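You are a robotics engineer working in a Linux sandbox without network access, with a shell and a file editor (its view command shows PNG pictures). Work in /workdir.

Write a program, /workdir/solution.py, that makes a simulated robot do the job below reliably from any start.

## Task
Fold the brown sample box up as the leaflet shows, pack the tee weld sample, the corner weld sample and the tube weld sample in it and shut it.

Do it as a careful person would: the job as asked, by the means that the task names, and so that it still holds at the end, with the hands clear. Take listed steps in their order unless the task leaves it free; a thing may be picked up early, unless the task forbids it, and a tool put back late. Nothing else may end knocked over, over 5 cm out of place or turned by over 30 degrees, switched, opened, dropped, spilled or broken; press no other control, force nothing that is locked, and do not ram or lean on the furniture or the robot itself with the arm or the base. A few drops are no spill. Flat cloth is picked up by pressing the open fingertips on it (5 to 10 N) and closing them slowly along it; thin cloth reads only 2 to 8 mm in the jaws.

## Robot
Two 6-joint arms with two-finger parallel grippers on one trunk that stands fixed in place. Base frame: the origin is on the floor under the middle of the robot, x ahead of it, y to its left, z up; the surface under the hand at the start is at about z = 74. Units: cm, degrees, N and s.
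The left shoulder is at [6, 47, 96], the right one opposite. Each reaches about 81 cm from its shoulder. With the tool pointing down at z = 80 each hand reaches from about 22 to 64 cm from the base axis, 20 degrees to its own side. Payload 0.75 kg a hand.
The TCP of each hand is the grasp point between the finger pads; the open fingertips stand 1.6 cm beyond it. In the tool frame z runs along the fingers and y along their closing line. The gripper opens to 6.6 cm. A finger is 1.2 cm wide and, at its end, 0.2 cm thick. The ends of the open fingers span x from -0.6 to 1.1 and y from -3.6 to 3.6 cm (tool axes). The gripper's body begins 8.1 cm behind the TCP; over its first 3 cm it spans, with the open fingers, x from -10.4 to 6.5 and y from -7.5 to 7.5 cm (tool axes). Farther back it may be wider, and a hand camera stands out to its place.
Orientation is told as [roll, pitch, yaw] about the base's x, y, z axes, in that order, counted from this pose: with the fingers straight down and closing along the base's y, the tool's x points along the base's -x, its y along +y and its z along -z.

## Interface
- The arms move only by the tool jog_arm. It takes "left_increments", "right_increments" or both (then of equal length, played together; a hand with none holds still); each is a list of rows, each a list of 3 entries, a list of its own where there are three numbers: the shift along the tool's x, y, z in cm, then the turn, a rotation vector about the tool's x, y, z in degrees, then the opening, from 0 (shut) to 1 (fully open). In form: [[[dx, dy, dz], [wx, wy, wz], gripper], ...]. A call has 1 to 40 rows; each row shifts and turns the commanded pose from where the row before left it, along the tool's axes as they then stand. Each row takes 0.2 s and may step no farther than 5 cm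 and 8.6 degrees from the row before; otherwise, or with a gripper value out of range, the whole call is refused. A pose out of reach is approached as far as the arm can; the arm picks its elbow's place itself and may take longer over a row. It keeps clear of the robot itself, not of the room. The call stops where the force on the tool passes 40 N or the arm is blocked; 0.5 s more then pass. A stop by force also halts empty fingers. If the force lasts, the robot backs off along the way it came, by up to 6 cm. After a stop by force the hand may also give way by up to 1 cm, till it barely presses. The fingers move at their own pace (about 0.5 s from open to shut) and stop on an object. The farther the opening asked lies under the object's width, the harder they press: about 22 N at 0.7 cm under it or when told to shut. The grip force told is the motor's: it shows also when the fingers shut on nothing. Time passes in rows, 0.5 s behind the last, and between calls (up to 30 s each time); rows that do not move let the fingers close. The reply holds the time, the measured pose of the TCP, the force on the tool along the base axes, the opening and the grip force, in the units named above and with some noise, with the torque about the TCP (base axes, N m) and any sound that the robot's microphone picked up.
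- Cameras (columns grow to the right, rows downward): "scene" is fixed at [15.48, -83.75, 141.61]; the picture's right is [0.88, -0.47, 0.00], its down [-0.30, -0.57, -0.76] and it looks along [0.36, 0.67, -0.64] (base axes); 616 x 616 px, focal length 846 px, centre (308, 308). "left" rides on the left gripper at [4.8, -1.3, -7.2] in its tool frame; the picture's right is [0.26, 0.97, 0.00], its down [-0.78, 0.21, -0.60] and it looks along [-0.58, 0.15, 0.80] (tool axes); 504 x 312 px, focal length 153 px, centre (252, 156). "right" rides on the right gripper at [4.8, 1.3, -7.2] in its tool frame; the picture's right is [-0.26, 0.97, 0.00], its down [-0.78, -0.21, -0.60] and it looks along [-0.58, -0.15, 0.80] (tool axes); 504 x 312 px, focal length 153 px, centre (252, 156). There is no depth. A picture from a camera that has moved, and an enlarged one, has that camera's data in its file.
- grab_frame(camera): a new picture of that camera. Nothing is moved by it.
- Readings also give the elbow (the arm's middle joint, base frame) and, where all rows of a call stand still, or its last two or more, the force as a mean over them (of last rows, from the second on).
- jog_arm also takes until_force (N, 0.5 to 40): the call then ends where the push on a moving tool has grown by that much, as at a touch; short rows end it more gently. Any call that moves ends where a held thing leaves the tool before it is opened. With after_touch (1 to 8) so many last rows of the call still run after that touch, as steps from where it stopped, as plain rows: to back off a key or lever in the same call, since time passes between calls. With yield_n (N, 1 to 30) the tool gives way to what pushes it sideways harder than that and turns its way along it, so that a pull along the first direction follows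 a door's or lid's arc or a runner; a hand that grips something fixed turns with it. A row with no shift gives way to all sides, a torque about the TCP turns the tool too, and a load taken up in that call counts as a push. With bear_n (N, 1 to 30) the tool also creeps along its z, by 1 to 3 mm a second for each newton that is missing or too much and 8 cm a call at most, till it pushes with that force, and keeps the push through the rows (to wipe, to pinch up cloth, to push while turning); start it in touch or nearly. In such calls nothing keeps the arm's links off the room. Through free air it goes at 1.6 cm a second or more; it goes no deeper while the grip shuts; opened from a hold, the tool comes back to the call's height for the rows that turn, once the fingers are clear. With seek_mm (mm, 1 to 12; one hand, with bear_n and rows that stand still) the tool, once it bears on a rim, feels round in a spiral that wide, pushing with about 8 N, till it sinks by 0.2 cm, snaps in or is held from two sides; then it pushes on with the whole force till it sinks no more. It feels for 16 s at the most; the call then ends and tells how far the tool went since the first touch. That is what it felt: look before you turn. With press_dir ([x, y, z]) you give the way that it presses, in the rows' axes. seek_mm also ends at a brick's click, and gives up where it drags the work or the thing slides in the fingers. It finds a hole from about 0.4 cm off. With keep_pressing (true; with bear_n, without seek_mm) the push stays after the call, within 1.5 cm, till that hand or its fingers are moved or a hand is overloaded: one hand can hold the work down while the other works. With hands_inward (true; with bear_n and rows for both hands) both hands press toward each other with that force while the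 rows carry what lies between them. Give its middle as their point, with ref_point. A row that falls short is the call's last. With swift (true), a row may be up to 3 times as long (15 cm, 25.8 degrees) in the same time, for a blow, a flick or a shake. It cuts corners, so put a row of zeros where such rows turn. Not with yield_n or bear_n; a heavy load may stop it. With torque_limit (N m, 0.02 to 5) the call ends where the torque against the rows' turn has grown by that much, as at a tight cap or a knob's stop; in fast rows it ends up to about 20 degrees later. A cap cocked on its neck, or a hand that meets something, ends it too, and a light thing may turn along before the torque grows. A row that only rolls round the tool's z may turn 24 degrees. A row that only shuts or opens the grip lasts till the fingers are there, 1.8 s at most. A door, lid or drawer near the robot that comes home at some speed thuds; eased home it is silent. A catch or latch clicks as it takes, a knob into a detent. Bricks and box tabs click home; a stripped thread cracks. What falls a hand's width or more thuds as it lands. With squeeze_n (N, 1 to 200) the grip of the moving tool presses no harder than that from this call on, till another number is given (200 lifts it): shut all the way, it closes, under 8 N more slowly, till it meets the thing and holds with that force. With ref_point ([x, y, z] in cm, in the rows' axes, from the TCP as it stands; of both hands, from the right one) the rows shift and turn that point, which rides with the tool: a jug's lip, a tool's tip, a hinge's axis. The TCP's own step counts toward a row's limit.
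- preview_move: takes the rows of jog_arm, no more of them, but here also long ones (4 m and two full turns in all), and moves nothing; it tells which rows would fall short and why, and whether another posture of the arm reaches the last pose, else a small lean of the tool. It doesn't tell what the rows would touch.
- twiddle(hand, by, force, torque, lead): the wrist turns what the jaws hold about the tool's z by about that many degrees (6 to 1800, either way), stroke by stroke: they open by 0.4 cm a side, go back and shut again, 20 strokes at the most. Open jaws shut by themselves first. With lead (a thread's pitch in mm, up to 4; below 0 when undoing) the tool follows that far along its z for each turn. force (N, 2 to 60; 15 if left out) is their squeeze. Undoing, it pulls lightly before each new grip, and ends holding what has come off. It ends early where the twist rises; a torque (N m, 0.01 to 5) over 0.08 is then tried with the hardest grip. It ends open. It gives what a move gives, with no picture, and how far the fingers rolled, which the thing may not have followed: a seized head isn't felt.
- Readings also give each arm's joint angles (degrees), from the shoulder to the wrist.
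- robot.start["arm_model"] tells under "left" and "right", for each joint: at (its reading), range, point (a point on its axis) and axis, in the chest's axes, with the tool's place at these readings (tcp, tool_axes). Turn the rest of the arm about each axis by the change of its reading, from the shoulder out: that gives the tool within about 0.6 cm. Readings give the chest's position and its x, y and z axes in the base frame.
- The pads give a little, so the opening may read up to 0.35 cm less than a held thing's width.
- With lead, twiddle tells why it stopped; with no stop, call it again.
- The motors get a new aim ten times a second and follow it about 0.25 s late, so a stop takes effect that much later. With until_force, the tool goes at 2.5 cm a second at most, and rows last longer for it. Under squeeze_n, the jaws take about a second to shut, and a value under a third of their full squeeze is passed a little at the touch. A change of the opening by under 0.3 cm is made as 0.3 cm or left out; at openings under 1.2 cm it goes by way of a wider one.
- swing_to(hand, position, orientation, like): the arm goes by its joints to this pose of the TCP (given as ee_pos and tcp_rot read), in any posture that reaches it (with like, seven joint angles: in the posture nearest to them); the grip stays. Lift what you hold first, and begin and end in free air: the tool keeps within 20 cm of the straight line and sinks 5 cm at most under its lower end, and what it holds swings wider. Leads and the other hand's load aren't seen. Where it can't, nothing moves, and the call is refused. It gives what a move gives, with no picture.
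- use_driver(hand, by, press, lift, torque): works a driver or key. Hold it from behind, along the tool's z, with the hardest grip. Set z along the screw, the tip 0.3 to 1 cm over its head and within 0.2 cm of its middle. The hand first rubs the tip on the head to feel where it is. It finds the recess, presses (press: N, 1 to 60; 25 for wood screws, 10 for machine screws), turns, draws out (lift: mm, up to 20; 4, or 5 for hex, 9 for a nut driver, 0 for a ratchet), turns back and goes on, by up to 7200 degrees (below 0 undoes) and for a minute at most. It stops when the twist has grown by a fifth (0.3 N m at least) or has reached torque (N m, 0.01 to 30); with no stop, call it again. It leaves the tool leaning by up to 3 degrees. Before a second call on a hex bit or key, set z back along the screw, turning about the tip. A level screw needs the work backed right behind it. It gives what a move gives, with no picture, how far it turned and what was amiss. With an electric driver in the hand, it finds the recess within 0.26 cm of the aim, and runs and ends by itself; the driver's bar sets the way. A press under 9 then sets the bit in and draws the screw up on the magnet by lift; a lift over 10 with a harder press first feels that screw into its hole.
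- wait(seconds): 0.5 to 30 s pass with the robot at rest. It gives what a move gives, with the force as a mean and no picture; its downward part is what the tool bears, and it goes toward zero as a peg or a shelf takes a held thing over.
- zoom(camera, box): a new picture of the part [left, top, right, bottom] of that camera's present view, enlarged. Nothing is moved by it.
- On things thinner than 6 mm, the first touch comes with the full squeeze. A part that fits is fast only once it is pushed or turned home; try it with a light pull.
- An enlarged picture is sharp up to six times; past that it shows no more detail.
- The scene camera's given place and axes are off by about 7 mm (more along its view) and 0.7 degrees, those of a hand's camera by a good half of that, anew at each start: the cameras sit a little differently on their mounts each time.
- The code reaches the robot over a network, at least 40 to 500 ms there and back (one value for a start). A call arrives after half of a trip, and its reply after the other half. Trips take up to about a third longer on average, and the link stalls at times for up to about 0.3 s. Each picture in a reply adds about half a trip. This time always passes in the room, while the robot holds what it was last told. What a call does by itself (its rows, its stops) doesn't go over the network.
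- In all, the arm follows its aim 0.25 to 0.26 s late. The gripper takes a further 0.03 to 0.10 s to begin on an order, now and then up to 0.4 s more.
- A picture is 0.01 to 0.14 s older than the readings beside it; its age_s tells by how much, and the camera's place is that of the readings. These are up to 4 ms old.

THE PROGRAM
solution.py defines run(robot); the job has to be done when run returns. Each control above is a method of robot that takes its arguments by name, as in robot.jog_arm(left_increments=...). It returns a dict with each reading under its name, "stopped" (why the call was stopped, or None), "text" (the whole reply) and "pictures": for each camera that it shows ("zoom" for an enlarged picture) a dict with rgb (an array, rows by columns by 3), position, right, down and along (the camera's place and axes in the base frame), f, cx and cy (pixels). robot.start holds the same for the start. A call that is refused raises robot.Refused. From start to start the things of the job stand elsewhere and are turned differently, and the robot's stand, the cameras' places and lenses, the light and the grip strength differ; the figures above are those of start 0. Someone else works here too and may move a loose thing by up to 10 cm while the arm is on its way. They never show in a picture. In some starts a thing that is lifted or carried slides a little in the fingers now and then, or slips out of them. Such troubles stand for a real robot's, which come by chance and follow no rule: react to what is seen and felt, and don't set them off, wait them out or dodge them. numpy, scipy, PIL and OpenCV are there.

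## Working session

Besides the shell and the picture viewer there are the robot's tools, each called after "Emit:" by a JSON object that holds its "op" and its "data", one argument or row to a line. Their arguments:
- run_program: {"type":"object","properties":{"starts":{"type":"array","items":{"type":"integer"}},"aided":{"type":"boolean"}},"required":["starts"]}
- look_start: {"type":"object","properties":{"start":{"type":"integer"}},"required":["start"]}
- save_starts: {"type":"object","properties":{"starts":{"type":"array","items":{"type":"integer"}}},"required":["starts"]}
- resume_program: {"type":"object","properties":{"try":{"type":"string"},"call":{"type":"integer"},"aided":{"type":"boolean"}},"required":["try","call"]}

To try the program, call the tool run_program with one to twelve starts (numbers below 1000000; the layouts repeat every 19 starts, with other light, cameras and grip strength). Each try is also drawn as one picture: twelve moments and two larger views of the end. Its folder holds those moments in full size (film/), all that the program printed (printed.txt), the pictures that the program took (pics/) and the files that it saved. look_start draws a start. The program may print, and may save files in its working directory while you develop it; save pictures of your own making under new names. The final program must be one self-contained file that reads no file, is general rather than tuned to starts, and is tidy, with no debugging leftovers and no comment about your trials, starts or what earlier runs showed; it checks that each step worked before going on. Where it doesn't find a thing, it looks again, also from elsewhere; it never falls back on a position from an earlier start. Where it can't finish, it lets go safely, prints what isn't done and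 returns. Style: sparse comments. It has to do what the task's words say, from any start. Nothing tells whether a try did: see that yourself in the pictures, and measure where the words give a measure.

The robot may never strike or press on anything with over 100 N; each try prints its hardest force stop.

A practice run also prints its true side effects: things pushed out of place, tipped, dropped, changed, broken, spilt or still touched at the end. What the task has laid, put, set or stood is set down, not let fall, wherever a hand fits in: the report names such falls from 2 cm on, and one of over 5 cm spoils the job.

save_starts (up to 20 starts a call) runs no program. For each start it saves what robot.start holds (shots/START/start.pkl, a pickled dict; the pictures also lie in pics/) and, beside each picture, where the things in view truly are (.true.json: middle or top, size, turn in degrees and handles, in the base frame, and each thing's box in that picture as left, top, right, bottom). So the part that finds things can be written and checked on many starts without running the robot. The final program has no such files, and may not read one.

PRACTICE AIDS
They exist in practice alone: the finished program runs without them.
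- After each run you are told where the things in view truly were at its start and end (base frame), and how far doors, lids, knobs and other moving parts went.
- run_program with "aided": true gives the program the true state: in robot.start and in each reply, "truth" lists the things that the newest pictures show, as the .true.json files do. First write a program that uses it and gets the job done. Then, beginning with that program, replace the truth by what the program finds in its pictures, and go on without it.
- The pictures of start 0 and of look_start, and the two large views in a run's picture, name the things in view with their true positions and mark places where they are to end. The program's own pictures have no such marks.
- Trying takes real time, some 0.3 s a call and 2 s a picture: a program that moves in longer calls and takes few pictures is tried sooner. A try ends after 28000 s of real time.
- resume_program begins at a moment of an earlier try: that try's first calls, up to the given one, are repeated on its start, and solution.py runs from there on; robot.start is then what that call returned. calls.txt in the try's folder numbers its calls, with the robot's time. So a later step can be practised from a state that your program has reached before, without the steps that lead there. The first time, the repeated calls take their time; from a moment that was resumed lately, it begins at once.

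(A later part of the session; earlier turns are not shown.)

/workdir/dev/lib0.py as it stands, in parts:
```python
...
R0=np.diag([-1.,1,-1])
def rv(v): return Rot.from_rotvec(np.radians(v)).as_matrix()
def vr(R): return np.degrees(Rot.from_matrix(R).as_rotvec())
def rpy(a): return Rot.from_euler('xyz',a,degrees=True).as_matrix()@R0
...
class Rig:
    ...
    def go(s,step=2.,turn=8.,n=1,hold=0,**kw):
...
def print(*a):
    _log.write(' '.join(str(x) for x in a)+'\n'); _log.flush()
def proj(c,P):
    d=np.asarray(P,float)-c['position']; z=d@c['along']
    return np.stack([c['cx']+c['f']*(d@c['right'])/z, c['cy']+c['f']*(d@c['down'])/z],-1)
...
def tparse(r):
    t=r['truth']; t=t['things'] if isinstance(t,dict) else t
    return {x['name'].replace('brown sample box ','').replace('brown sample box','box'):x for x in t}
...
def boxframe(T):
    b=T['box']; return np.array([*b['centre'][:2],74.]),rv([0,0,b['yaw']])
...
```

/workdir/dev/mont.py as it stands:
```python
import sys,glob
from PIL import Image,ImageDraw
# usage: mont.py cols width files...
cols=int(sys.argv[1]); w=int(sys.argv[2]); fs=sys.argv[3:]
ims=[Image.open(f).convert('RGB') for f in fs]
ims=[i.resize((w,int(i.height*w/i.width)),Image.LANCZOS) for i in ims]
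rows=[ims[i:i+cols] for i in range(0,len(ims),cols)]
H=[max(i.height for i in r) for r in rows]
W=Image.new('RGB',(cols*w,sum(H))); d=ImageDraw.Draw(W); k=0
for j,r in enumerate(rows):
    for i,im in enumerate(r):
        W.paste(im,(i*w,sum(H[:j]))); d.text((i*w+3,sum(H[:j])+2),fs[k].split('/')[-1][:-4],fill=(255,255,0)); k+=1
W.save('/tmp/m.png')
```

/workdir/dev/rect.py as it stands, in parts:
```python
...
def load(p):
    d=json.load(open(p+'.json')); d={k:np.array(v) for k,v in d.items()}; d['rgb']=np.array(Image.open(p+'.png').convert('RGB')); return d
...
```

View /tmp/m.png

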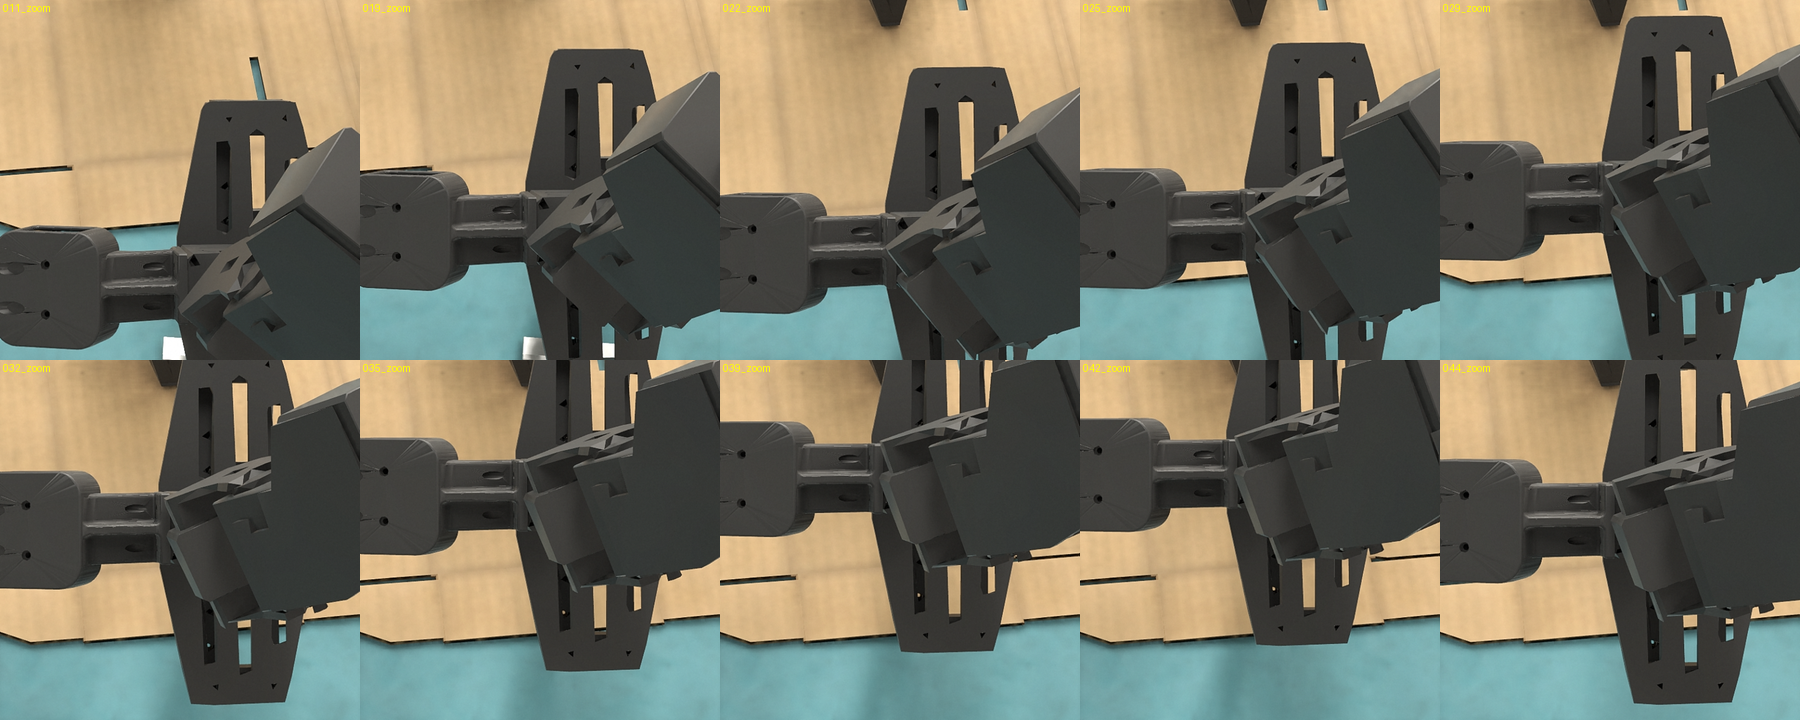

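```bash
cd /workdir; cat > dev/outl.py <<'E'
import numpy as np
from scipy.optimize import least_squares
pairs={'flap_tip':((282,110),(794,117)),'flap_root':((239,218),(833,226)),'lid_c':((220,218),(854,227)),'wing_a':((219,244),(855,254)),'wing_b':((107,286),(964,298)),'wing_c':((104,445),(962,456)),'wing_e':((214,570),(851,578)),'bw_top':((199,590),(863,599)),
'be_in':((186,578),(875,588)),'be_tip':((100,577),(962,589)),'be_out':((63,648),(996,660)),'be_root':((62,742),(996,753)),'s_back':((54,743),(1003,754)),'s_front':((49,1132),(998,1143)),'fe_root':((55,1133),(991,1144)),'fe_out':((53,1241),(990,1251)),'fe_tip':((89,1314),(952,1324)),'fe_in':((175,1314),(866,1323)),'fe_inroot':((179,1135),(867,1143)),'be_inroot':((184,744),(874,752)),'bw_root':((197,744),(862,751)),
'fw_a':((190,1146),(856,1153)),'fw_b':((184,1165),(860,1173)),'fw_c':((183,1288),(859,1297)),'iw_a':((198,1290),(844,1297)),'iw_b':((206,1445),(831,1452)),'t1':((271,1446),(764,1452)),'t2':((278,1457),(758,1463)),'t3':((392,1459),(645,1461)),'t4':((398,1448),(638,1451)),'sl1':((273,1114),(773,1121)),'sl2':((407,1132),(640,1135))}
L=np.array([v[0] for v in pairs.values()],float);R=np.array([v[1] for v in pairs.values()],float); K=list(pairs)
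def tr(x,P):
    u=(P-[528,940])/36.3*[1,-1]; H=np.array([[1+x[0],x[1],x[2]],[x[3],1+x[4],x[5]],[x[6],x[7],1]]); q=np.c_[u,np.ones(len(u))]@H.T; return q[:,:2]/q[:,2:]
kn={'flap_tip':(None,22.91),'lid_c':(8.7,19.87),'s_back':(13.07,5.32),'s_front':(13.07,-5.32),'fw_c':(None,-9.57),'t2':(None,-14.08),'bw_top':(None,9.56),'wing_b':(11.8,None)}
def res(x):
    l,r=tr(x,L),tr(x,R); e=list((l*[-1,1]-r).ravel())
    for k,(a,b) in kn.items():
        m=(l[K.index(k)]*[-1,1]+r[K.index(k)])/2
        if a: e.append(2*(m[0]-a))
        if b: e.append(2*(m[1]-b))
    return e
x=least_squares(res,np.zeros(8)).x
l,r=tr(x,L),tr(x,R)
for k,a,b in zip(K,l,r): print(k,np.round((a*[-1,1]+b)/2,2),np.round(a*[-1,1]-b,2))
print(np.round(tr(x,np.array([(125,490),(147,523),(170,549),(192,564.)])),2))
E
python3 dev/outl.py
cat > dev/kin.py <<'E'
SH={'left':np.array([6.,47,96]),'right':np.array([6.,-47,96])}
LU,AU,LF,LT=30.59,np.radians(11.31),30.,19.98
def rx(a): c,s=np.cos(a),np.sin(a); return np.array([[1,0,0],[0,c,-s],[0,s,c]])
def ry(a): c,s=np.cos(a),np.sin(a); return np.array([[c,0,s],[0,1,0],[-s,0,c]])
def rz(a): c,s=np.cos(a),np.sin(a); return np.array([[c,-s,0],[s,c,0],[0,0,1]])
TOOL=ry(np.pi/2)
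def joints(r,h):
    a=np.radians(r[h+'_joint angles']); s=1 if h=='right' else -1
    return np.array([s*a[0],a[1],a[3],s*a[4],a[5],s*a[6]])
def fk(h,q,full=False):
    A=rz(q[0]); e=SH[h]+A@ry(q[1]+AU)@[0,0,LU]; F=A@ry(q[1]+q[2]-np.pi/2); w=e+F[:,0]*LF
    G=F@rx(q[3]); H=G@ry(q[4]); R=H@rx(q[5])@TOOL; p=w+R[:,2]*LT
    if not full: return p,R
    ax=np.array([[0,0,1],A[:,1],A[:,1],F[:,0],G[:,1],H[:,0]]); pt=np.array([SH[h],SH[h],e,w,w,w])
    return p,R,ax,pt
def ik(h,p,R,near):
    d=p-R[:,2]*LT-SH[h]; r=np.hypot(d[0],d[1]); D=np.hypot(r,d[2])
    if D>LU+LF-0.05: return None
    a=np.arctan2(d[1],d[0]); u=np.arctan2(r,d[2])-np.arccos((LU**2+D*D-LF**2)/(2*LU*D))
    f=u+np.pi-np.arccos((LU**2+LF**2-D*D)/(2*LU*LF))
    M=(rz(a)@ry(f-np.pi/2)).T@R@TOOL.T; best=None
    for s in (1,-1):
        q=np.array([a,u-AU,f-u+AU,np.arctan2(s*M[1,0],-s*M[2,0]),s*np.arccos(np.clip(M[0,0],-1,1)),np.arctan2(s*M[0,1],s*M[0,2])])
        q[3:]=near[3:]+(q[3:]-near[3:]+np.pi)%(2*np.pi)-np.pi
        if best is None or np.abs(q-near).sum()<np.abs(best-near).sum(): best=q
    return best
E
cat > dev/t1.py <<'E'
import os; os.chdir('/tmp')
exec(open('/workdir/dev/lib0.py').read().split('_log=')[0]); exec(open('/workdir/dev/kin.py').read())
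import glob
for f in sorted(glob.glob('/workdir/shots/*/start.pkl'))[:4]+glob.glob('/workdir/runs/006_start7/*.pkl'):
    r=pickle.load(open(f,'rb'))
    for h in ('left','right'):
        q=joints(r,h); p,R=fk(h,q); P,Q=np.array(r[h+'_ee_pos']),rpy(r[h+'_tcp_rot'])
        print(h,p-P,vr(R@Q.T),np.degrees(ik(h,P,Q,q)-q))
E
python3 dev/t1.py
```

```text
flap_tip [ 7.08 22.88] [ 0.02 -0.  ]
flap_root [ 8.2  19.88] [ 0.04 -0.  ]
lid_c [ 8.76 19.86] [-0.02  0.01]
wing_a [ 8.78 19.13] [-0.04  0.04]
wing_b [11.83 17.94] [0.   0.01]
wing_c [11.83 13.56] [ 0.01 -0.01]
wing_e [ 8.77 10.15] [-0.06 -0.01]
bw_top [9.15 9.58] [0.01 0.01]
be_in [9.49 9.9 ] [0.04 0.03]
be_tip [11.87  9.9 ] [0.01 0.02]
be_out [12.84  7.95] [0.03 0.  ]
be_root [12.85  5.37] [-0.02 -0.02]
s_back [13.06  5.35] [ 0.01 -0.03]
s_front [13.02 -5.32] [-0.04 -0.01]
fe_root [12.84 -5.35] [-0.01 -0.  ]
fe_out [12.84 -8.28] [-0.02 -0.03]
fe_tip [ 11.82 -10.28] [-0.02  0.  ]
fe_in [  9.47 -10.26] [-0.01  0.03]
fe_inroot [ 9.44 -5.36] [-0. -0.]
be_inroot [9.49 5.36] [-0.01 -0.02]
bw_root [9.15 5.37] [-0.04 -0.04]
fw_a [ 9.14 -5.65] [-0.01 -0.02]
fw_b [ 9.27 -6.18] [ 0.03 -0.  ]
fw_c [ 9.26 -9.55] [-0.02  0.03]
iw_a [ 8.85 -9.58] [-0.02 -0.01]
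iw_b [  8.56 -13.8 ] [-0. -0.]
t1 [  6.75 -13.82] [0.05 0.01]
t2 [  6.57 -14.12] [0.02 0.02]
t3 [  3.46 -14.12] [-0.01 -0.02]
t4 [  3.29 -13.83] [0.03 0.01]
sl1 [ 6.86 -4.77] [0.02 0.03]
sl2 [ 3.2  -5.21] [-0.01  0.01]
[[-11.23  12.32]
 [-10.61  11.42]
 [ -9.97  10.71]
 [ -9.35  10.3 ]]
left [-0.03 -0.04 -0.02] [ 0.    0.05 -0.  ] [ 0.04 -0.1   0.15  0.05 -0.07  0.04]
right [0.03 0.03 0.03] [-0.02 -0.02  0.1 ] [-0.06 -0.05  0.12  0.03 -0.05  0.04]
left [ 0.   -0.06  0.02] [-0.12 -0.03 -0.09] [ 0.03 -0.01  0.06  0.08  0.05 -0.06]
right [ 0.03  0.02 -0.03] [-0.    0.09  0.02] [ 0.06 -0.14  0.18 -0.08 -0.09  0.05]
left [ 0.04 -0.03  0.01] [-0.01 -0.01 -0.09] [ 0.04 -0.08  0.1   0.   -0.01 -0.05]
right [-0.01  0.04 -0.06] [-0.05  0.05  0.09] [-0.02 -0.18  0.22 -0.02 -0.1   0.07]
left [ 0.05 -0.05 -0.  ] [ 0.01 -0.02 -0.1 ] [ 0.06 -0.1   0.13 -0.01 -0.01 -0.04]
right [-0.02  0.   -0.06] [-0.09  0.12  0.  ] [-0.   -0.11  0.07 -0.05 -0.1  -0.  ]
left [ 0.01 -0.02 -0.05] [ 0.09  0.09 -0.07] [ 0.02 -0.12  0.05 -0.04 -0.04 -0.08]
right [ 0.03  0.01 -0.02] [-0.02  0.13 -0.03] [ 0.07 -0.14  0.1  -0.06 -0.08  0.05]
left [ 0.04 -0.02  0.  ] [ 0.01 -0.07 -0.06] [ 0.02 -0.07  0.11 -0.09  0.01 -0.06]
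right [ 0.03  0.06 -0.  ] [0.04 0.05 0.07] [-0.01 -0.12  0.12 -0.07 -0.02  0.08]
left [ 0.03 -0.04 -0.05] [-0.02  0.06 -0.09] [ 0.01 -0.12  0.11  0.    0.02 -0.1 ]
right [0.01 0.01 0.  ] [ 0.04  0.05 -0.03] [ 0.04 -0.04  0.04 -0.07 -0.02  0.02]
left [ 0.04 -0.01 -0.01] [ 0.01 -0.04 -0.07] [-0.   -0.06  0.09 -0.09  0.02 -0.09]
right [ 0.02  0.03 -0.01] [ 0.04  0.05 -0.03] [ 0.03 -0.08  0.06 -0.06  0.    0.02]
left [ 0.05 -0.01 -0.02] [-0.07 -0.05 -0.07] [-0.02 -0.02  0.02 -0.03  0.11 -0.07]
right [0.01 0.03 0.  ] [ 0.04  0.05 -0.03] [ 0.01 -0.06  0.06 -0.07 -0.02 -0.01]
left [ 0.06 -0.03 -0.06] [-0.01 -0.04 -0.11] [ 0.01 -0.1   0.06 -0.08  0.1  -0.09]
right [0.03 0.08 0.01] [0.04 0.05 0.07] [-0.04 -0.14  0.16 -0.07 -0.04  0.05]
```

```bash
cd /workdir; cat > dev/e4.py <<'E'
def run(robot):
    g=Rig(robot); T=tparse(robot.start); o,B=boxframe(T); rng=np.random.default_rng(int(o[0]*10)); LOG=[]
    tip=np.array([0.25,0,1.6])
    def rec(h,pic=None):
        LOG.append(dict(h=h,cmd=g.cmd[h],r={k:v for k,v in g.r.items() if k not in('truth','pictures','text')},pic=pic))
    home={'left':([28,28,100],R0),'right':([28,-28,100],R0)}
    g.go(**home)
    for h in ('left','right'):
        s=1 if h=='left' else -1; n=0; q=joints(g.r,h)
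        while n<14:
            Q=rv([0,0,rng.uniform(-70,70)])@R0
            Q=rv([-s*rng.uniform(0,42),rng.uniform(-35,15),0])@Q
            P=np.array([o[0]+rng.uniform(-6,8),o[1]+s*rng.uniform(-2,14),rng.uniform(80,90)])
            q2=ik(h,P,Q,q)
            if q2 is None or q2[1]>1.15 or abs(q2[4])<0.35 or abs(q2[3])>2.8 or abs(q2[5])>2.8 or q2[2]<0.3: continue
            q=q2; n+=1
            g.go(**{h:(P,Q,1. if n%4 else 0.)},step=3,hold=2); rec(h)
            for k in range(4):
                g.go(**{h:(g.cmd[h][0]+rng.normal(size=3)*[.6,.6,.6]*(1+k%2),)}); rec(h)
            r=robot.grab_frame(camera=h); rec(h,r['pictures'][h])
        g.go(**{h:(g.cmd[h][0]+[0,0,8],)}); g.go(**{h:home[h]})
    r=robot.grab_frame(camera='scene')
    pickle.dump(dict(log=LOG,T=tparse(r),scene=r['pictures']['scene']),open('cal.pkl','wb'))
E
cat dev/lib0.py dev/kin.py dev/e4.py > solution.py
```

```text
(no output)
```

Emit:
{"op": "run_program", "data": {
  "starts": [7,16],
  "aided": true
}}

```text
start 7: the program ran to its end; ended at 195 s after 174 calls; force stops 0; side effects: none; picture: runs/008_start7/film.png
truly, at the start (base frame, cm): brown sample box middle [38.4, -0.5, 74.1], turned -80.0 degrees; tee weld sample middle [34.2, 21.3, 75.0], turned 0.0 degrees; brown sample box inside top [38.6, -0.5, 74.3], turned -80.0 degrees; corner weld sample middle [62.2, 21.0, 75.0], turned -143.0 degrees; tube weld sample middle [40.5, -18.0, 75.0], turned -156.0 degrees; brown sample box right front ear middle [32.8, -12.8, 74.1], turned to -0.0 degrees (shut 90.0, open 0.0); brown sample box right side middle [40.5, -11.4, 74.1], turned to 0.0 degrees (shut 90.0, open 0.0); brown sample box front wall middle [30.9, -1.9, 74.1], turned to -0.0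 degrees (shut 90.0, open 0.0); brown sample box wall top middle [28.7, -2.3, 74.1], turned to -0.0 degrees (shut 90.0, open 0.0); brown sample box inner wall middle [26.5, -2.7, 74.1], turned to -0.0 degrees (shut 90.0, open 0.0); brown sample box right back ear middle [47.9, -10.0, 74.1], turned to 0.0 degrees (shut 90.0, open 0.0); brown sample box left front ear middle [28.8, 9.0, 74.1], turned to -0.0 degrees (shut 90.0, open 0.0); brown sample box left side middle [36.4, 10.4, 74.1], turned to 0.0 degrees (shut 90.0, open 0.0); brown sample box back wall middle [45.9, 0.9, 74.1], turned to -0.0 degrees (shut 90.0, open 0.0); brown sample box left back ear middle [43.8, 11.8, 74.1], turned to 0.0 degrees (shut 90.0, open 0.0); brown sample box right lid wing middle [55.0, -7.7, 74.1], turned to 0.0 degrees (shut 90.0, open 0.0)
truly, at the end (base frame, cm): brown sample box middle [38.4, -0.5, 74.1], turned -80.0 degrees; tee weld sample middle [34.2, 21.3, 75.0], turned 0.0 degrees; brown sample box inside top [38.6, -0.5, 74.3], turned -80.0 degrees; corner weld sample middle [62.2, 21.0, 75.0], turned -143.0 degrees; tube weld sample middle [40.5, -18.0, 75.0], turned -156.0 degrees; brown sample box right front ear middle [32.8, -12.8, 74.1], turned to -0.0 degrees (shut 90.0, open 0.0); brown sample box left front ear middle [28.8, 9.0, 74.1], turned to -0.0 degrees (shut 90.0, open 0.0); brown sample box left side middle [36.4, 10.4, 74.1], turned to 0.0 degrees (shut 90.0, open 0.0); brown sample box right side middle [40.5, -11.4, 74.1], turned to 0.0 degrees (shut 90.0, open 0.0); brown sample box left back ear middle [43.8, 11.8, 74.1], turned to 0.0 degrees (shut 90.0, open 0.0); brown sample box inner wall middle [26.5, -2.7, 74.1], turned to -0.0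 degrees (shut 90.0, open 0.0); brown sample box wall top middle [28.7, -2.3, 74.1], turned to -0.0 degrees (shut 90.0, open 0.0); brown sample box front wall middle [30.9, -1.9, 74.1], turned to -0.0 degrees (shut 90.0, open 0.0); brown sample box right back ear middle [47.9, -10.0, 74.1], turned to 0.0 degrees (shut 90.0, open 0.0); brown sample box left lid wing middle [51.3, 12.2, 74.1], turned to 0.0 degrees (shut 90.0, open 0.0); brown sample box back wall middle [45.9, 0.9, 74.1], turned to -0.0 degrees (shut 90.0, open 0.0)
truly, parts that move: brown sample box right front ear turns from 90 (shut) to 0 (open) degrees: -0 at the start, -0 to -0 on the way, -0 at the end; brown sample box right side turns from 90 (shut) to 0 (open) degrees: 0 at the start, 0 to 0 on the way, 0 at the end; brown sample box front wall turns from 90 (shut) to 0 (open) degrees: -0 at the start, -0 to -0 on the way, -0 at the end; brown sample box wall top turns from 90 (shut) to 0 (open) degrees: -0 at the start, -0 to -0 on the way, -0 at the end; brown sample box inner wall turns from 90 (shut) to 0 (open) degrees: -0 at the start, -0 to -0 on the way, -0 at the end; brown sample box right back ear turns from 90 (shut) to 0 (open) degrees: 0 at the start, 0 to 0 on the way, 0 at the end; brown sample box left front ear turns from 90 (shut) to 0 (open) degrees: -0 at the start, -0 to -0 on the way, -0 at the end; brown sample box left side turns from 90 (shut) to 0 (open) degrees: 0 at the start, 0 to 0 on the way, 0 at the end

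start 16: the program ran to its end; ended at 191 s after 174 calls; force stops 0; side effects: none; picture: runs/008_start16/film.png
truly, at the start (base frame, cm): brown sample box middle [34.3, 2.6, 74.1], turned -97.0 degrees; tee weld sample middle [59.3, 14.1, 75.0], turned 152.0 degrees; brown sample box inside top [34.4, 2.6, 74.3], turned -97.0 degrees; corner weld sample middle [28.6, 19.8, 75.0], turned -7.0 degrees; tube weld sample middle [36.2, -28.5, 75.0], turned 78.0 degrees; brown sample box right side middle [33.0, -8.4, 74.1], turned to 0.0 degrees (shut 90.0, open 0.0); brown sample box right back ear middle [40.5, -9.3, 74.1], turned to 0.0 degrees (shut 90.0, open 0.0); brown sample box right front ear middle [25.3, -7.5, 74.1], turned to -0.0 degrees (shut 90.0, open 0.0); brown sample box right lid wing middle [48.0, -9.2, 74.1], turned to 0.0 degrees (shut 90.0, open 0.0); brown sample box back wall middle [41.8, 1.7, 74.1], turned to -0.0 degrees (shut 90.0, open 0.0); brown sample box front wall middle [26.7, 3.5, 74.1], turned to -0.0 degrees (shut 90.0, open 0.0); brown sample box wall top middle [24.4, 3.7, 74.1], turned to -0.0 degrees (shut 90.0, open 0.0); brown sample box inner wall middle [22.2, 4.0, 74.1], turned to -0.0 degrees (shut 90.0, open 0.0); brown sample box lid middle [48.9, 0.9, 74.1], turned to -0.0 degrees (shut 90.0, open 0.0); brown sample box left front ear middle [27.8, 14.5, 74.1], turned to -0.0 degrees (shut 90.0, open 0.0); brown sample box left side middle [35.5, 13.6, 74.1], turned to 0.0 degrees (shut 90.0, open 0.0)
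truly, at the end (base frame, cm): brown sample box middle [34.3, 2.6, 74.1], turned -97.0 degrees; tee weld sample middle [59.3, 14.1, 75.0], turned 152.0 degrees; brown sample box inside top [34.4, 2.6, 74.3], turned -97.0 degrees; corner weld sample middle [28.6, 19.8, 75.0], turned -7.0 degrees; tube weld sample middle [36.2, -28.5, 75.0], turned 78.0 degrees; brown sample box left front ear middle [27.8, 14.5, 74.1], turned to -0.0 degrees (shut 90.0, open 0.0); brown sample box left side middle [35.5, 13.6, 74.1], turned to 0.0 degrees (shut 90.0, open 0.0); brown sample box right side middle [33.0, -8.4, 74.1], turned to 0.0 degrees (shut 90.0, open 0.0); brown sample box right front ear middle [25.3, -7.5, 74.1], turned to -0.0 degrees (shut 90.0, open 0.0); brown sample box left back ear middle [43.0, 12.7, 74.1], turned to 0.0 degrees (shut 90.0, open 0.0); brown sample box right back ear middle [40.5, -9.3, 74.1], turned to 0.0 degrees (shut 90.0, open 0.0); brown sample box front wall middle [26.7, 3.5, 74.1], turned to -0.0 degrees (shut 90.0, open 0.0); brown sample box right lid wing middle [48.0, -9.2, 74.1], turned to 0.0 degrees (shut 90.0, open 0.0); brown sample box left lid wing middle [50.3, 10.9, 74.1], turned to 0.0 degrees (shut 90.0, open 0.0); brown sample box back wall middle [41.8, 1.7, 74.1], turned to -0.0 degrees (shut 90.0, open 0.0); brown sample box lid middle [48.9, 0.9, 74.1], turned to -0.0 degrees (shut 90.0, open 0.0)
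truly, parts that move: brown sample box right side turns from 90 (shut) to 0 (open) degrees: 0 at the start, 0 to 0 on the way, 0 at the end; brown sample box right back ear turns from 90 (shut) to 0 (open) degrees: 0 at the start, 0 to 0 on the way, 0 at the end; brown sample box right front ear turns from 90 (shut) to 0 (open) degrees: -0 at the start, -0 to -0 on the way, -0 at the end; brown sample box right lid wing turns from 90 (shut) to 0 (open) degrees: 0 at the start, 0 to 0 on the way, 0 at the end; brown sample box back wall turns from 90 (shut) to 0 (open) degrees: -0 at the start, -0 to -0 on the way, -0 at the end; brown sample box front wall turns from 90 (shut) to 0 (open) degrees: -0 at the start, -0 to -0 on the way, -0 at the end; brown sample box wall top turns from 90 (shut) to 0 (open) degrees: -0 at the start, -0 to -0 on the way, -0 at the end; brown sample box inner wall turns from 90 (shut) to 0 (open) degrees: -0 at the start, -0 to -0 on the way, -0 at the end
```

```bash
cd /workdir; d=$(ls -d runs/* | tail -2|head -1); cat $d/log.txt; ls $d;  python3 dev/mont.py 5 360 $(ls $d/pics/*left.png | tail -10) $(ls $d/pics/*right.png | tail -10)
```

```text
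cal.pkl
calls.txt
film
film.png
log.txt
pics
printed.txt
solution.py
```

View /tmp/m.png

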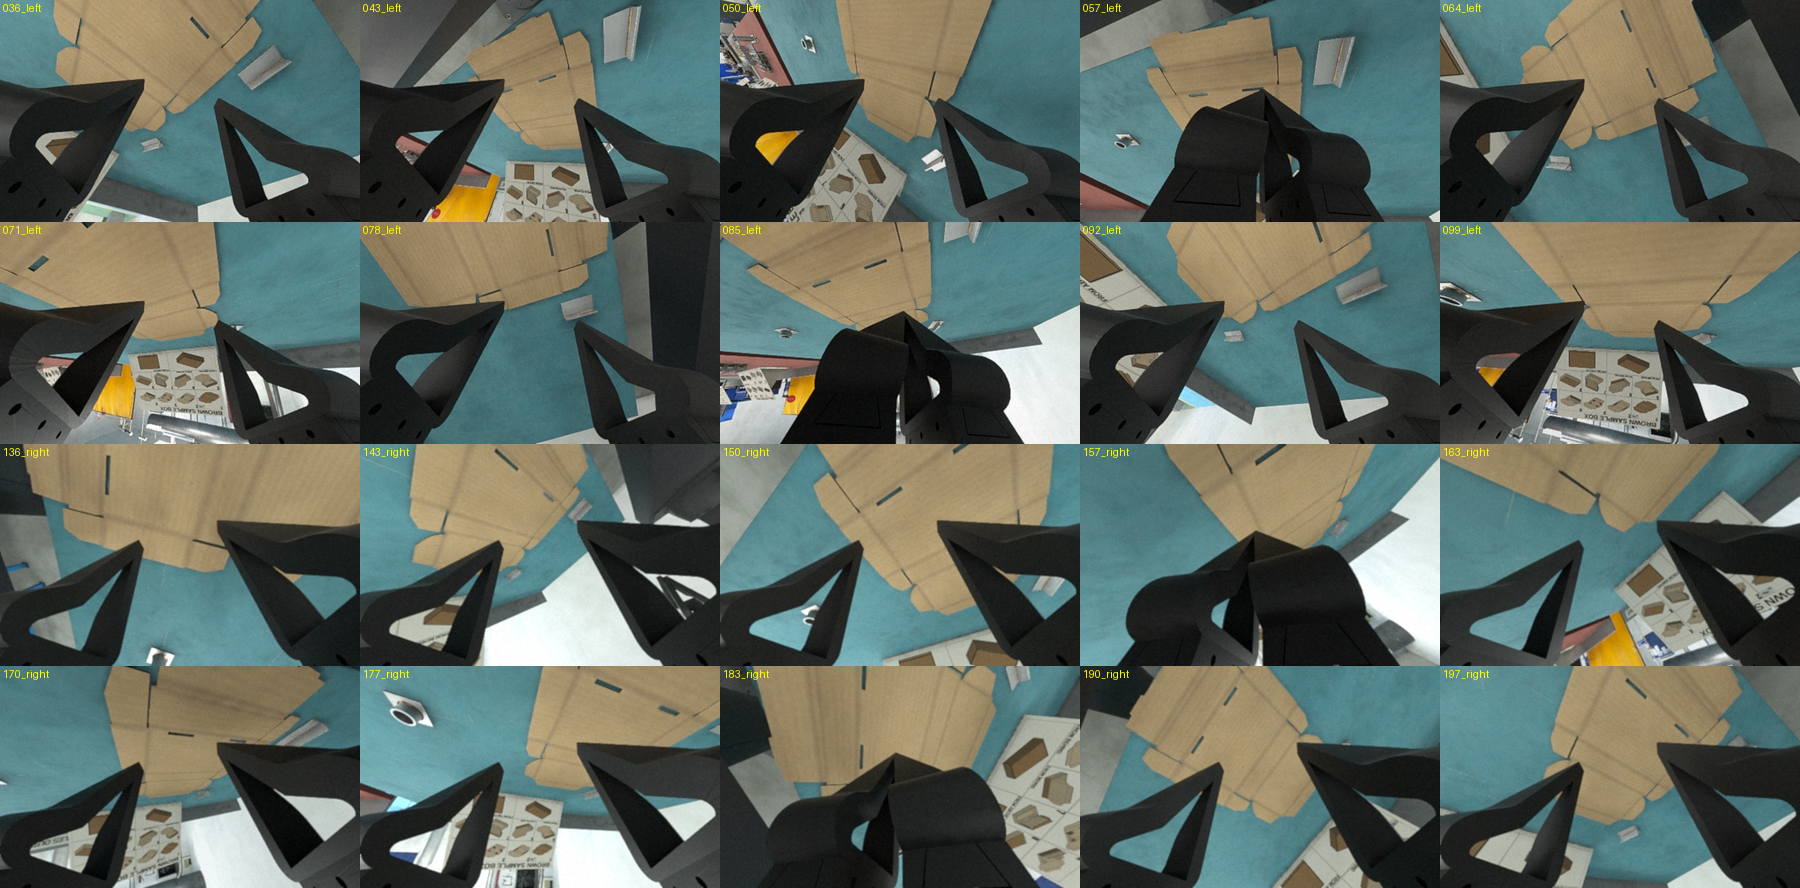

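```bash
cd /workdir; cat > dev/base.py <<'E'
import os,sys,glob,cv2
from PIL import Image
exec(open('/workdir/dev/lib0.py').read().split('_log=')[0]); exec(open('/workdir/dev/kin.py').read())
def proj(c,P):
    d=np.asarray(P,float)-c['position']; z=d@c['along']
    return np.stack([c['cx']+c['f']*(d@c['right'])/z, c['cy']+c['f']*(d@c['down'])/z],-1)
def load(p):
    d=json.load(open(p+'.json')); d={k:np.array(v) for k,v in d.items()}; d['rgb']=np.array(Image.open(p+'.png').convert('RGB')); return d
def plot(series,path='/tmp/p.png',cols=3,w=420,h=300):
    rows=(len(series)+cols-1)//cols; im=np.full((rows*h,cols*w,3),255,np.uint8)
    C=[(200,0,0),(0,0,220),(0,150,0),(200,120,0),(150,0,150),(0,150,150)]
    for k,(name,sets) in enumerate(series):
        X=np.concatenate([s[0] for s in sets]);Y=np.concatenate([s[1] for s in sets]); x0,x1,y0,y1=X.min(),X.max()+1e-9,Y.min(),Y.max()+1e-9
        ox,oy=(k%cols)*w,(k//cols)*h
        f=lambda x,y:(int(ox+20+(x-x0)/(x1-x0)*(w-40)),int(oy+h-20-(y-y0)/(y1-y0)*(h-50)))
        if y0<0<y1: cv2.line(im,f(x0,0),f(x1,0),(180,180,180))
        if x0<0<x1: cv2.line(im,f(0,y0),f(0,y1),(180,180,180))
        for j,s in enumerate(sets):
            for x,y in zip(*s): cv2.circle(im,f(x,y),2,C[j%6],-1)
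        cv2.putText(im,f'{name} x[{x0:.2f},{x1:.2f}] y[{y0:.2f},{y1:.2f}]',(ox+5,oy+15),0,0.45,(0,0,0))
    Image.fromarray(im).save(path)
E
cat > dev/t2.py <<'E'
exec(open('/workdir/dev/base.py').read())
from scipy.optimize import least_squares
Ls=[pickle.load(open(f'/workdir/runs/008_start{s}/cal.pkl','rb'))['log'] for s in (7,16)]
A=[(e['h'],joints(e['r'],e['h']),np.array(e['r'][e['h']+'_ee_pos'])) for L in Ls for e in L]
def res(x):
    global LU,AU,LF,LT
    LU,AU,LF,LT=x[:4]
    return np.concatenate([fk(h,q)[0]+x[4:7]-p for h,q,p in A])
s=least_squares(res,[LU,AU,LF,LT,0,0,0]); print(np.round(s.x,4).tolist(),np.std(s.fun)); res(s.x)
S=[[] for _ in range(6)]
for L in Ls:
  for h in ('left','right'):
    D=[];E=[];prev=None
    for e in L:
        if e['h']!=h or e['pic'] is not None: continue
        q0=joints(e['r'],h); q=ik(h,np.array(e['r'][h+'_ee_pos']),rpy(e['r'][h+'_tcp_rot']),q0); qc=ik(h,*e['cmd'],q0)
        if qc is None or q is None: prev=None; continue
        if prev is not None: D.append(np.degrees(qc-prev)); E.append(np.degrees(qc-q))
        prev=q
    D=np.array(D);E=np.array(E)
    for j in range(6): S[j].append((np.clip(D[:,j],-5,5),np.clip(E[:,j],-2,2)))
plot([(f'j{j}',S[j]) for j in range(6)])
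E
python3 dev/t2.py
```

```text
[30.5927, 0.196, 29.9932, 19.9758, 0.0044, -0.0004, -0.0018] 0.027452018326384994
```

View /tmp/p.png

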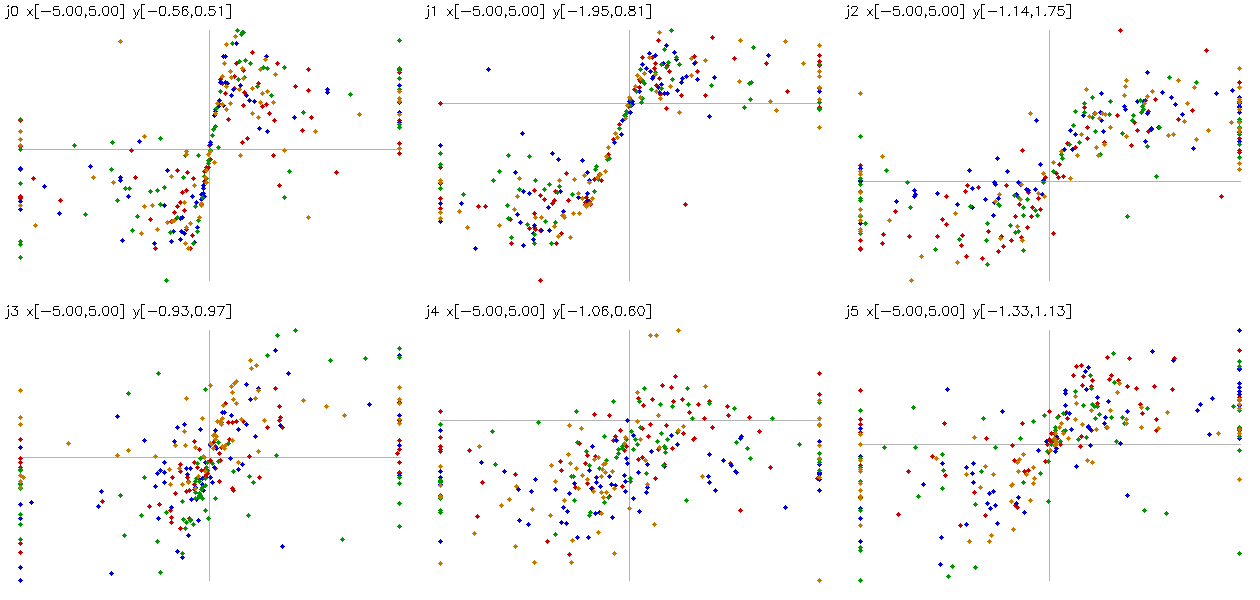

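```bash
cd /workdir; sed -i 's/^LU,AU,LF,LT=.*/LU,AU,LF,LT=30.59,0.196,30.,19.98/' dev/kin.py
cat > dev/blank.py <<'E'
HALF=[(7.08,22.9),(8.2,19.87),(8.77,19.87),(8.77,19.13),(11.83,17.94),(11.83,13.56),(11.23,12.32),(10.61,11.42),(9.97,10.71),(9.35,10.3),(8.77,10.15),(8.77,9.57),(9.15,9.57),(9.15,5.35),(9.48,5.35),(9.48,9.9),(11.87,9.9),(12.85,7.95),(12.85,5.35),(13.05,5.35),(13.05,-5.33),(12.85,-5.33),(12.85,-8.28),(11.82,-10.27),(9.47,-10.27),(9.47,-5.35),(9.15,-5.35),(9.15,-5.65),(9.27,-6.18),(9.27,-9.56),(8.85,-9.56),(8.56,-13.81),(6.75,-13.81),(6.57,-14.11),(3.46,-14.11),(3.29,-13.81)]
OUT=np.array(HALF+[(-x,y) for x,y in HALF[::-1]])
SLOT=np.array([(3.2,-4.77),(3.2,-5.23),(6.86,-5.23),(6.86,-4.77)])
def samples(poly,step):
    P=[];N=[]
    for a,b in zip(poly,np.roll(poly,-1,0)):
        L=np.linalg.norm(b-a)
        if L<0.55: continue
        n=max(1,int(L/step)); t=(b-a)/L
        for i in range(n): P.append(a+(b-a)*(i+.5)/n); N.append([-t[1],t[0]])
    return np.array(P),np.array(N)
EP,EN=[np.concatenate(v) for v in zip(samples(OUT,.35),samples(SLOT,.35),samples((SLOT*[-1,1])[::-1],.35))]
E
cat > dev/pnp.py <<'E'
exec(open('/workdir/dev/blank.py').read())
from scipy.optimize import least_squares
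from scipy.ndimage import map_coordinates,distance_transform_edt
_m=np.zeros((1400,1200),np.uint8); cv2.fillPoly(_m,[np.round((OUT+[30,30])*20).astype(np.int32)],1)
for s in (1,-1): cv2.fillPoly(_m,[np.round((SLOT*[s,1]+[30,30])*20).astype(np.int32)],0)
SDF=(distance_transform_edt(1-_m)-distance_transform_edt(_m))/20
def masks(rgb):
    f=cv2.GaussianBlur(rgb.astype(np.float32),(0,0),0.7); r,g,b=f[...,0],f[...,1],f[...,2]; s=f.sum(-1)+1
    return ((r-b)/s>0.08)&(r>g)&(r>60),((g-r)/s>0.07)&((b-r)/s>0.06)&(s>120)
def moved(c,x):
    R=rv(x[3:6]); d=dict(c); d['position']=c['position']+x[:3]
    for k in ('right','down','along'): d[k]=R@c[k]
    return d
def rays(c,uv): return c['along']+np.outer((uv[:,0]-c['cx'])/c['f'],c['right'])+np.outer((uv[:,1]-c['cy'])/c['f'],c['down'])
def fitcam(c,o,B,x0=None):
    card,tab=masks(c['rgb']); k=np.ones((3,3),np.uint8)
    e=card&~cv2.erode(card.astype(np.uint8),k).astype(bool)&cv2.dilate(tab.astype(np.uint8),k,iterations=2).astype(bool)
    uv=np.argwhere(e)[:,::-1]+.5
    def r1(x):
        d=moved(c,x); v=rays(d,uv); t=(74.3-d['position'][2])/np.minimum(v[:,2],-0.05); P=(d['position']+v*t[:,None]-o)@B
        return np.r_[map_coordinates(SDF,[(P[:,1]+30)*20,(P[:,0]+30)*20],order=1,mode='nearest')*c['f']/t*np.clip(-v[:,2]/np.linalg.norm(v,axis=1),.2,1),x[:3]*3,x[3:]*.5]
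    x=np.zeros(6) if x0 is None else x0
    for sc in (10,3,1): x=least_squares(r1,x,loss='cauchy',f_scale=sc,diff_step=None,x_scale=[1,1,1,3,3,3]).x
    ch=c['rgb'][...,0].astype(np.float32)-0.3*c['rgb'][...,2]
    P=o+np.c_[EP,np.full(len(EP),.3)]@B.T; N=np.c_[EN,np.zeros(len(EP))]@B.T; Tn=np.cross(N,[0,0,1])
    H,W=ch.shape; ss=np.arange(-3,3.01,.25)
    for it in range(2):
        d=moved(c,x); u=proj(d,P); t=proj(d,P+Tn*.01)-u; t/=np.linalg.norm(t,axis=1)[:,None]; n=t[:,::-1]*[1,-1]; n*=np.sign(((proj(d,P+N*.01)-u)*n).sum(1))[:,None]
        ok=((P-d['position'])@d['along']>1)&(u[:,0]>6)&(u[:,1]>6)&(u[:,0]<W-6)&(u[:,1]<H-6)
        g=u[:,None]+n[:,None]*ss[None,:,None]-.5; v=map_coordinates(ch,[g[...,1],g[...,0]],order=1,mode='nearest')
        gr=v[:,:-4]-v[:,4:]; i=np.clip(gr.argmax(1),2,gr.shape[1]-3); ar=np.arange(len(i)); w=np.stack([np.maximum(gr[ar,i+j]-.5*gr[ar,i],0) for j in range(-2,3)],1)
        off=ss[i+2]+.25*(w@np.arange(-2,3))/(w.sum(1)+1e-6)
        ins=map_coordinates(card.astype(np.uint8),[g[:,2,1],g[:,2,0]],order=0)>0
        ok&=ins&(gr[ar,i]>12)
        m=(u+n*off[:,None])[ok]
        s=least_squares(lambda x:((proj(moved(c,x),P[ok])-m)*n[ok]).sum(1),x,loss='cauchy',f_scale=.3); x=s.x
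    cov=np.linalg.inv(s.jac.T@s.jac+1e-9*np.eye(6))*.3**2
    return x,ok.sum(),np.median(np.abs(s.fun)),np.sqrt(np.diag(cov))
PC={'left side':(-11.1,0),'right side':(11.1,0),'back wall':(0,7.62),'front wall':(0,-7.61),'inner wall':(0,-12.16),'wall top':(0,-9.9),'lid':(0,14.73),'box':(0,0),'left back ear':(-11.1,7.55),'right back ear':(11.1,7.55),'left front ear':(-11.1,-7.74),'right front ear':(11.1,-7.74),'left lid wing':(-10.09,15),'right lid wing':(10.09,15),'lid flap':(0,21.39)}
def truepose(T):
    a=np.array([complex(*PC[k]) for k in PC if k in T]); b=np.array([complex(*T[k]['centre'][:2]) for k in PC if k in T])
    w=np.angle(((b-b.mean())*np.conj(a-a.mean())).sum()); o=b.mean()-a.mean()*np.exp(1j*w)
    return np.array([o.real,o.imag,74.]),rv([0,0,np.degrees(w)])
E
cat > dev/t3.py <<'E'
exec(open('/workdir/dev/base.py').read()); exec(open('/workdir/dev/pnp.py').read())
out={}
for st in (7,16):
    D=pickle.load(open(f'/workdir/runs/008_start{st}/cal.pkl','rb')); o,B=truepose(D['T']); out[st]=[]
    for e in D['log']:
        if e['pic'] is None: continue
        c=e['pic']; h=e['h']; x,n,m,sd=fitcam(c,o,B)
        p,R=np.array(e['r'][h+'_ee_pos']),rpy(e['r'][h+'_tcp_rot'])
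        dp=c['position']+x[:3]+rv(x[3:])@(p-c['position'])-p
        if st==7: print(h[0],'dTCP',dp,'dR',x[3:],'tool',R.T@x[3:],n,round(m,2),sd[[0,3]],np.degrees(joints(e['r'],h)).round())
        out[st].append(dict(h=h,q=ik(h,p,R,joints(e['r'],h)),p=p,R=R,dp=dp,dR=x[3:],sd=sd,n=n,m=m,mount=(R.T@(c['position']-p),R.T@np.stack([c['right'],c['down'],c['along']],1))))
    print(out[st][0]['mount'],out[st][1]['mount'][0],out[st][-1]['mount'])
pickle.dump(out,open('/tmp/err.pkl','wb'))
E
python3 dev/t3.py
```

```text
l dTCP [-0.13  0.09 -0.92] dR [ 0.65 -3.06 -1.3 ] tool [-0.71 -1.37  3.02] 173 0.15 [0.03 0.09] [-33.  34.  93. -55.  40.  14.]
l dTCP [-0.74  0.12 -0.81] dR [-1.25 -4.08 -1.74] tool [ 3.   -1.99  2.87] 311 0.24 [0.03 0.08] [-46.  37.  68. -16.  69. -81.]
l dTCP [ 0.15 -0.16 -0.72] dR [-1.86 -3.02 -2.41] tool [-0.08 -3.04  3.02] 245 0.22 [0.02 0.08] [-46.  50.  59. -11.  70. -10.]
l dTCP [ 0.14 -0.57 -0.98] dR [ 0.35 -3.36 -1.27] tool [-2.15 -0.27  2.88] 261 0.25 [0.03 0.06] [-35.  28.  90. -44.  59.  48.]
l dTCP [-0.94 -0.12 -0.7 ] dR [-0.29 -4.   -2.27] tool [ 3.   -1.11  3.32] 165 0.21 [0.04 0.27] [-40.  34.  91. -19.  48. -94.]
l dTCP [-0.96 -0.7  -0.18] dR [-1.34 -1.38 -4.41] tool [3.63 1.18 2.93] 314 0.2 [0.02 0.06] [ -70.   24.  100.   44.   48. -132.]
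l dTCP [-0.69 -0.64 -0.07] dR [-0.75 -2.2  -3.93] tool [ 3.26 -0.34  3.18] 161 0.14 [0.03 0.08] [ -49.   34.   88.   31.   40. -101.]
l dTCP [-1.09 -0.75 -0.28] dR [-1.13 -2.78 -3.69] tool [2.91 1.25 3.55] 150 0.2 [0.02 0.1 ] [ -53.   33.   94.   20.   25. -122.]
l dTCP [-1.08  0.14 -1.3 ] dR [ 0.19 -4.37 -0.78] tool [ 1.78 -2.36  3.32] 362 0.22 [0.02 0.05] [-38.  33.  90. -51.  54. -57.]
l dTCP [-0.39 -0.41  3.05] dR [-4.4   3.37 -6.1 ] tool [ 6.   -4.98  2.66] 109 0.28 [0.07 0.21] [-57.  30.  92.  36.  42. -13.]
l dTCP [-0.51 -0.14 -0.54] dR [-1.58 -3.49 -3.03] tool [ 3.32 -1.21  3.37] 268 0.24 [0.03 0.06] [-51.  18. 102.  -1.  47. -86.]
l dTCP [ 0.1  -0.73 -0.69] dR [ 0.03 -3.57 -1.3 ] tool [-2.09 -0.94  3.02] 210 0.21 [0.07 0.11] [-39.  44.  66. -35.  58.  36.]
l dTCP [-1.22  0.08 -1.17] dR [ 0.86 -4.31 -1.04] tool [ 1.94 -2.7   3.06] 228 0.22 [0.02 0.09] [-28.  40.  80. -42.  62. -66.]
l dTCP [-1.19 -0.77 -0.43] dR [-1.08 -2.64 -3.87] tool [2.95 1.5  3.49] 142 0.19 [0.04 0.13] [ -50.   32.   99.   23.   32. -136.]
r dTCP [ 0.57  1.05 -0.79] dR [-0.89 -4.22  3.1 ] tool [ 3.51 -0.3  -3.98] 279 0.15 [0.02 0.06] [ 46.  43.  66.  16.  66. -24.]
r dTCP [ 0.79  0.49 -1.06] dR [-1.35 -3.5   3.8 ] tool [ 3.93 -0.63 -3.55] 265 0.14 [0.02 0.04] [ 35.  43.  70.  11.  77. -15.]
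r dTCP [ 0.08  0.61 -0.79] dR [-1.71 -4.19  3.56] tool [ 1.38 -1.32 -5.43] 174 0.15 [0.03 0.07] [44. 45. 77. 35. 34. 10.]
r dTCP [-0.57 -0.24 -1.48] dR [-1.98 -3.82  3.85] tool [ 0.68 -3.12 -4.82] 109 0.15 [0.03 0.16] [37. 32. 96. 35. 48. 56.]
r dTCP [ 0.4   1.01 -0.84] dR [-1.66 -4.1   3.17] tool [ 3.    0.39 -4.52] 262 0.16 [0.02 0.05] [ 37.  44.  71.  29.  56. -35.]
r dTCP [0.31 1.96 0.2 ] dR [-0.15 -3.09  5.4 ] tool [ 0.5  -2.76 -5.55] 307 0.21 [0.02 0.05] [ 53.  17. 118. -32.  20.  14.]
r dTCP [ 0.63  0.97 -0.24] dR [-0.62 -3.94  4.38] tool [ 1.3  -1.98 -5.43] 297 0.15 [0.02 0.08] [53. 26. 99.  6. 36. 12.]
r dTCP [ 0.35  0.84 -1.  ] dR [-1.75 -4.08  3.13] tool [ 2.86  0.3  -4.61] 195 0.14 [0.03 0.07] [ 36.  38.  79.  36.  54. -32.]
r dTCP [ 0.07  0.68 -0.28] dR [-0.47 -2.74  5.33] tool [-1.36 -1.17 -5.74] 275 0.14 [0.01 0.04] [ 55.  24. 116. -15.  20.  81.]
r dTCP [ 0.11  1.35 -0.3 ] dR [-1.96 -4.05  3.36] tool [ 1.33  0.54 -5.43] 237 0.17 [0.03 0.06] [ 38.  35.  90.  49.  29. -66.]
r dTCP [ 0.21  0.31 -0.23] dR [-1.17 -3.62  4.26] tool [-1.41 -2.7  -4.84] 274 0.21 [0.02 0.07] [ 56.  33.  82. -11.  50.  88.]
r dTCP [-0.16 -0.01 -1.3 ] dR [-1.69 -3.79  4.38] tool [-0.04 -1.66 -5.8 ] 203 0.18 [0.02 0.08] [ 41.  11. 120.  34.  30.  55.]
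r dTCP [-0.14  0.47 -0.13] dR [-1.51 -2.86  4.77] tool [-2.36 -1.23 -5.11] 151 0.12 [0.05 0.12] [ 49.  31.  93. -27.  39. 114.]
r dTCP [-0.22  0.09 -1.19] dR [-1.86 -3.93  3.97] tool [ 0.35 -1.98 -5.53] 240 0.21 [0.02 0.05] [39. 29. 98. 33. 34. 46.]
(array([ 4.8 , -1.37, -7.21]), array([[ 0.26, -0.78, -0.58],
       [ 0.97,  0.21,  0.15],
       [ 0.  , -0.6 ,  0.8 ]])) [ 4.89 -1.33 -7.28] (array([ 4.86,  1.21, -7.31]), array([[-0.26, -0.78, -0.58],
       [ 0.97, -0.2 , -0.15],
       [ 0.  , -0.6 ,  0.8 ]]))
(array([ 4.88, -1.38, -7.28]), array([[ 0.26, -0.78, -0.58],
       [ 0.97,  0.21,  0.15],
       [ 0.  , -0.6 ,  0.8 ]])) [ 4.76 -1.34 -7.26] (array([ 4.97,  1.31, -7.25]), array([[-0.26, -0.78, -0.58],
       [ 0.97, -0.21, -0.15],
       [ 0.  , -0.6 ,  0.8 ]]))
```

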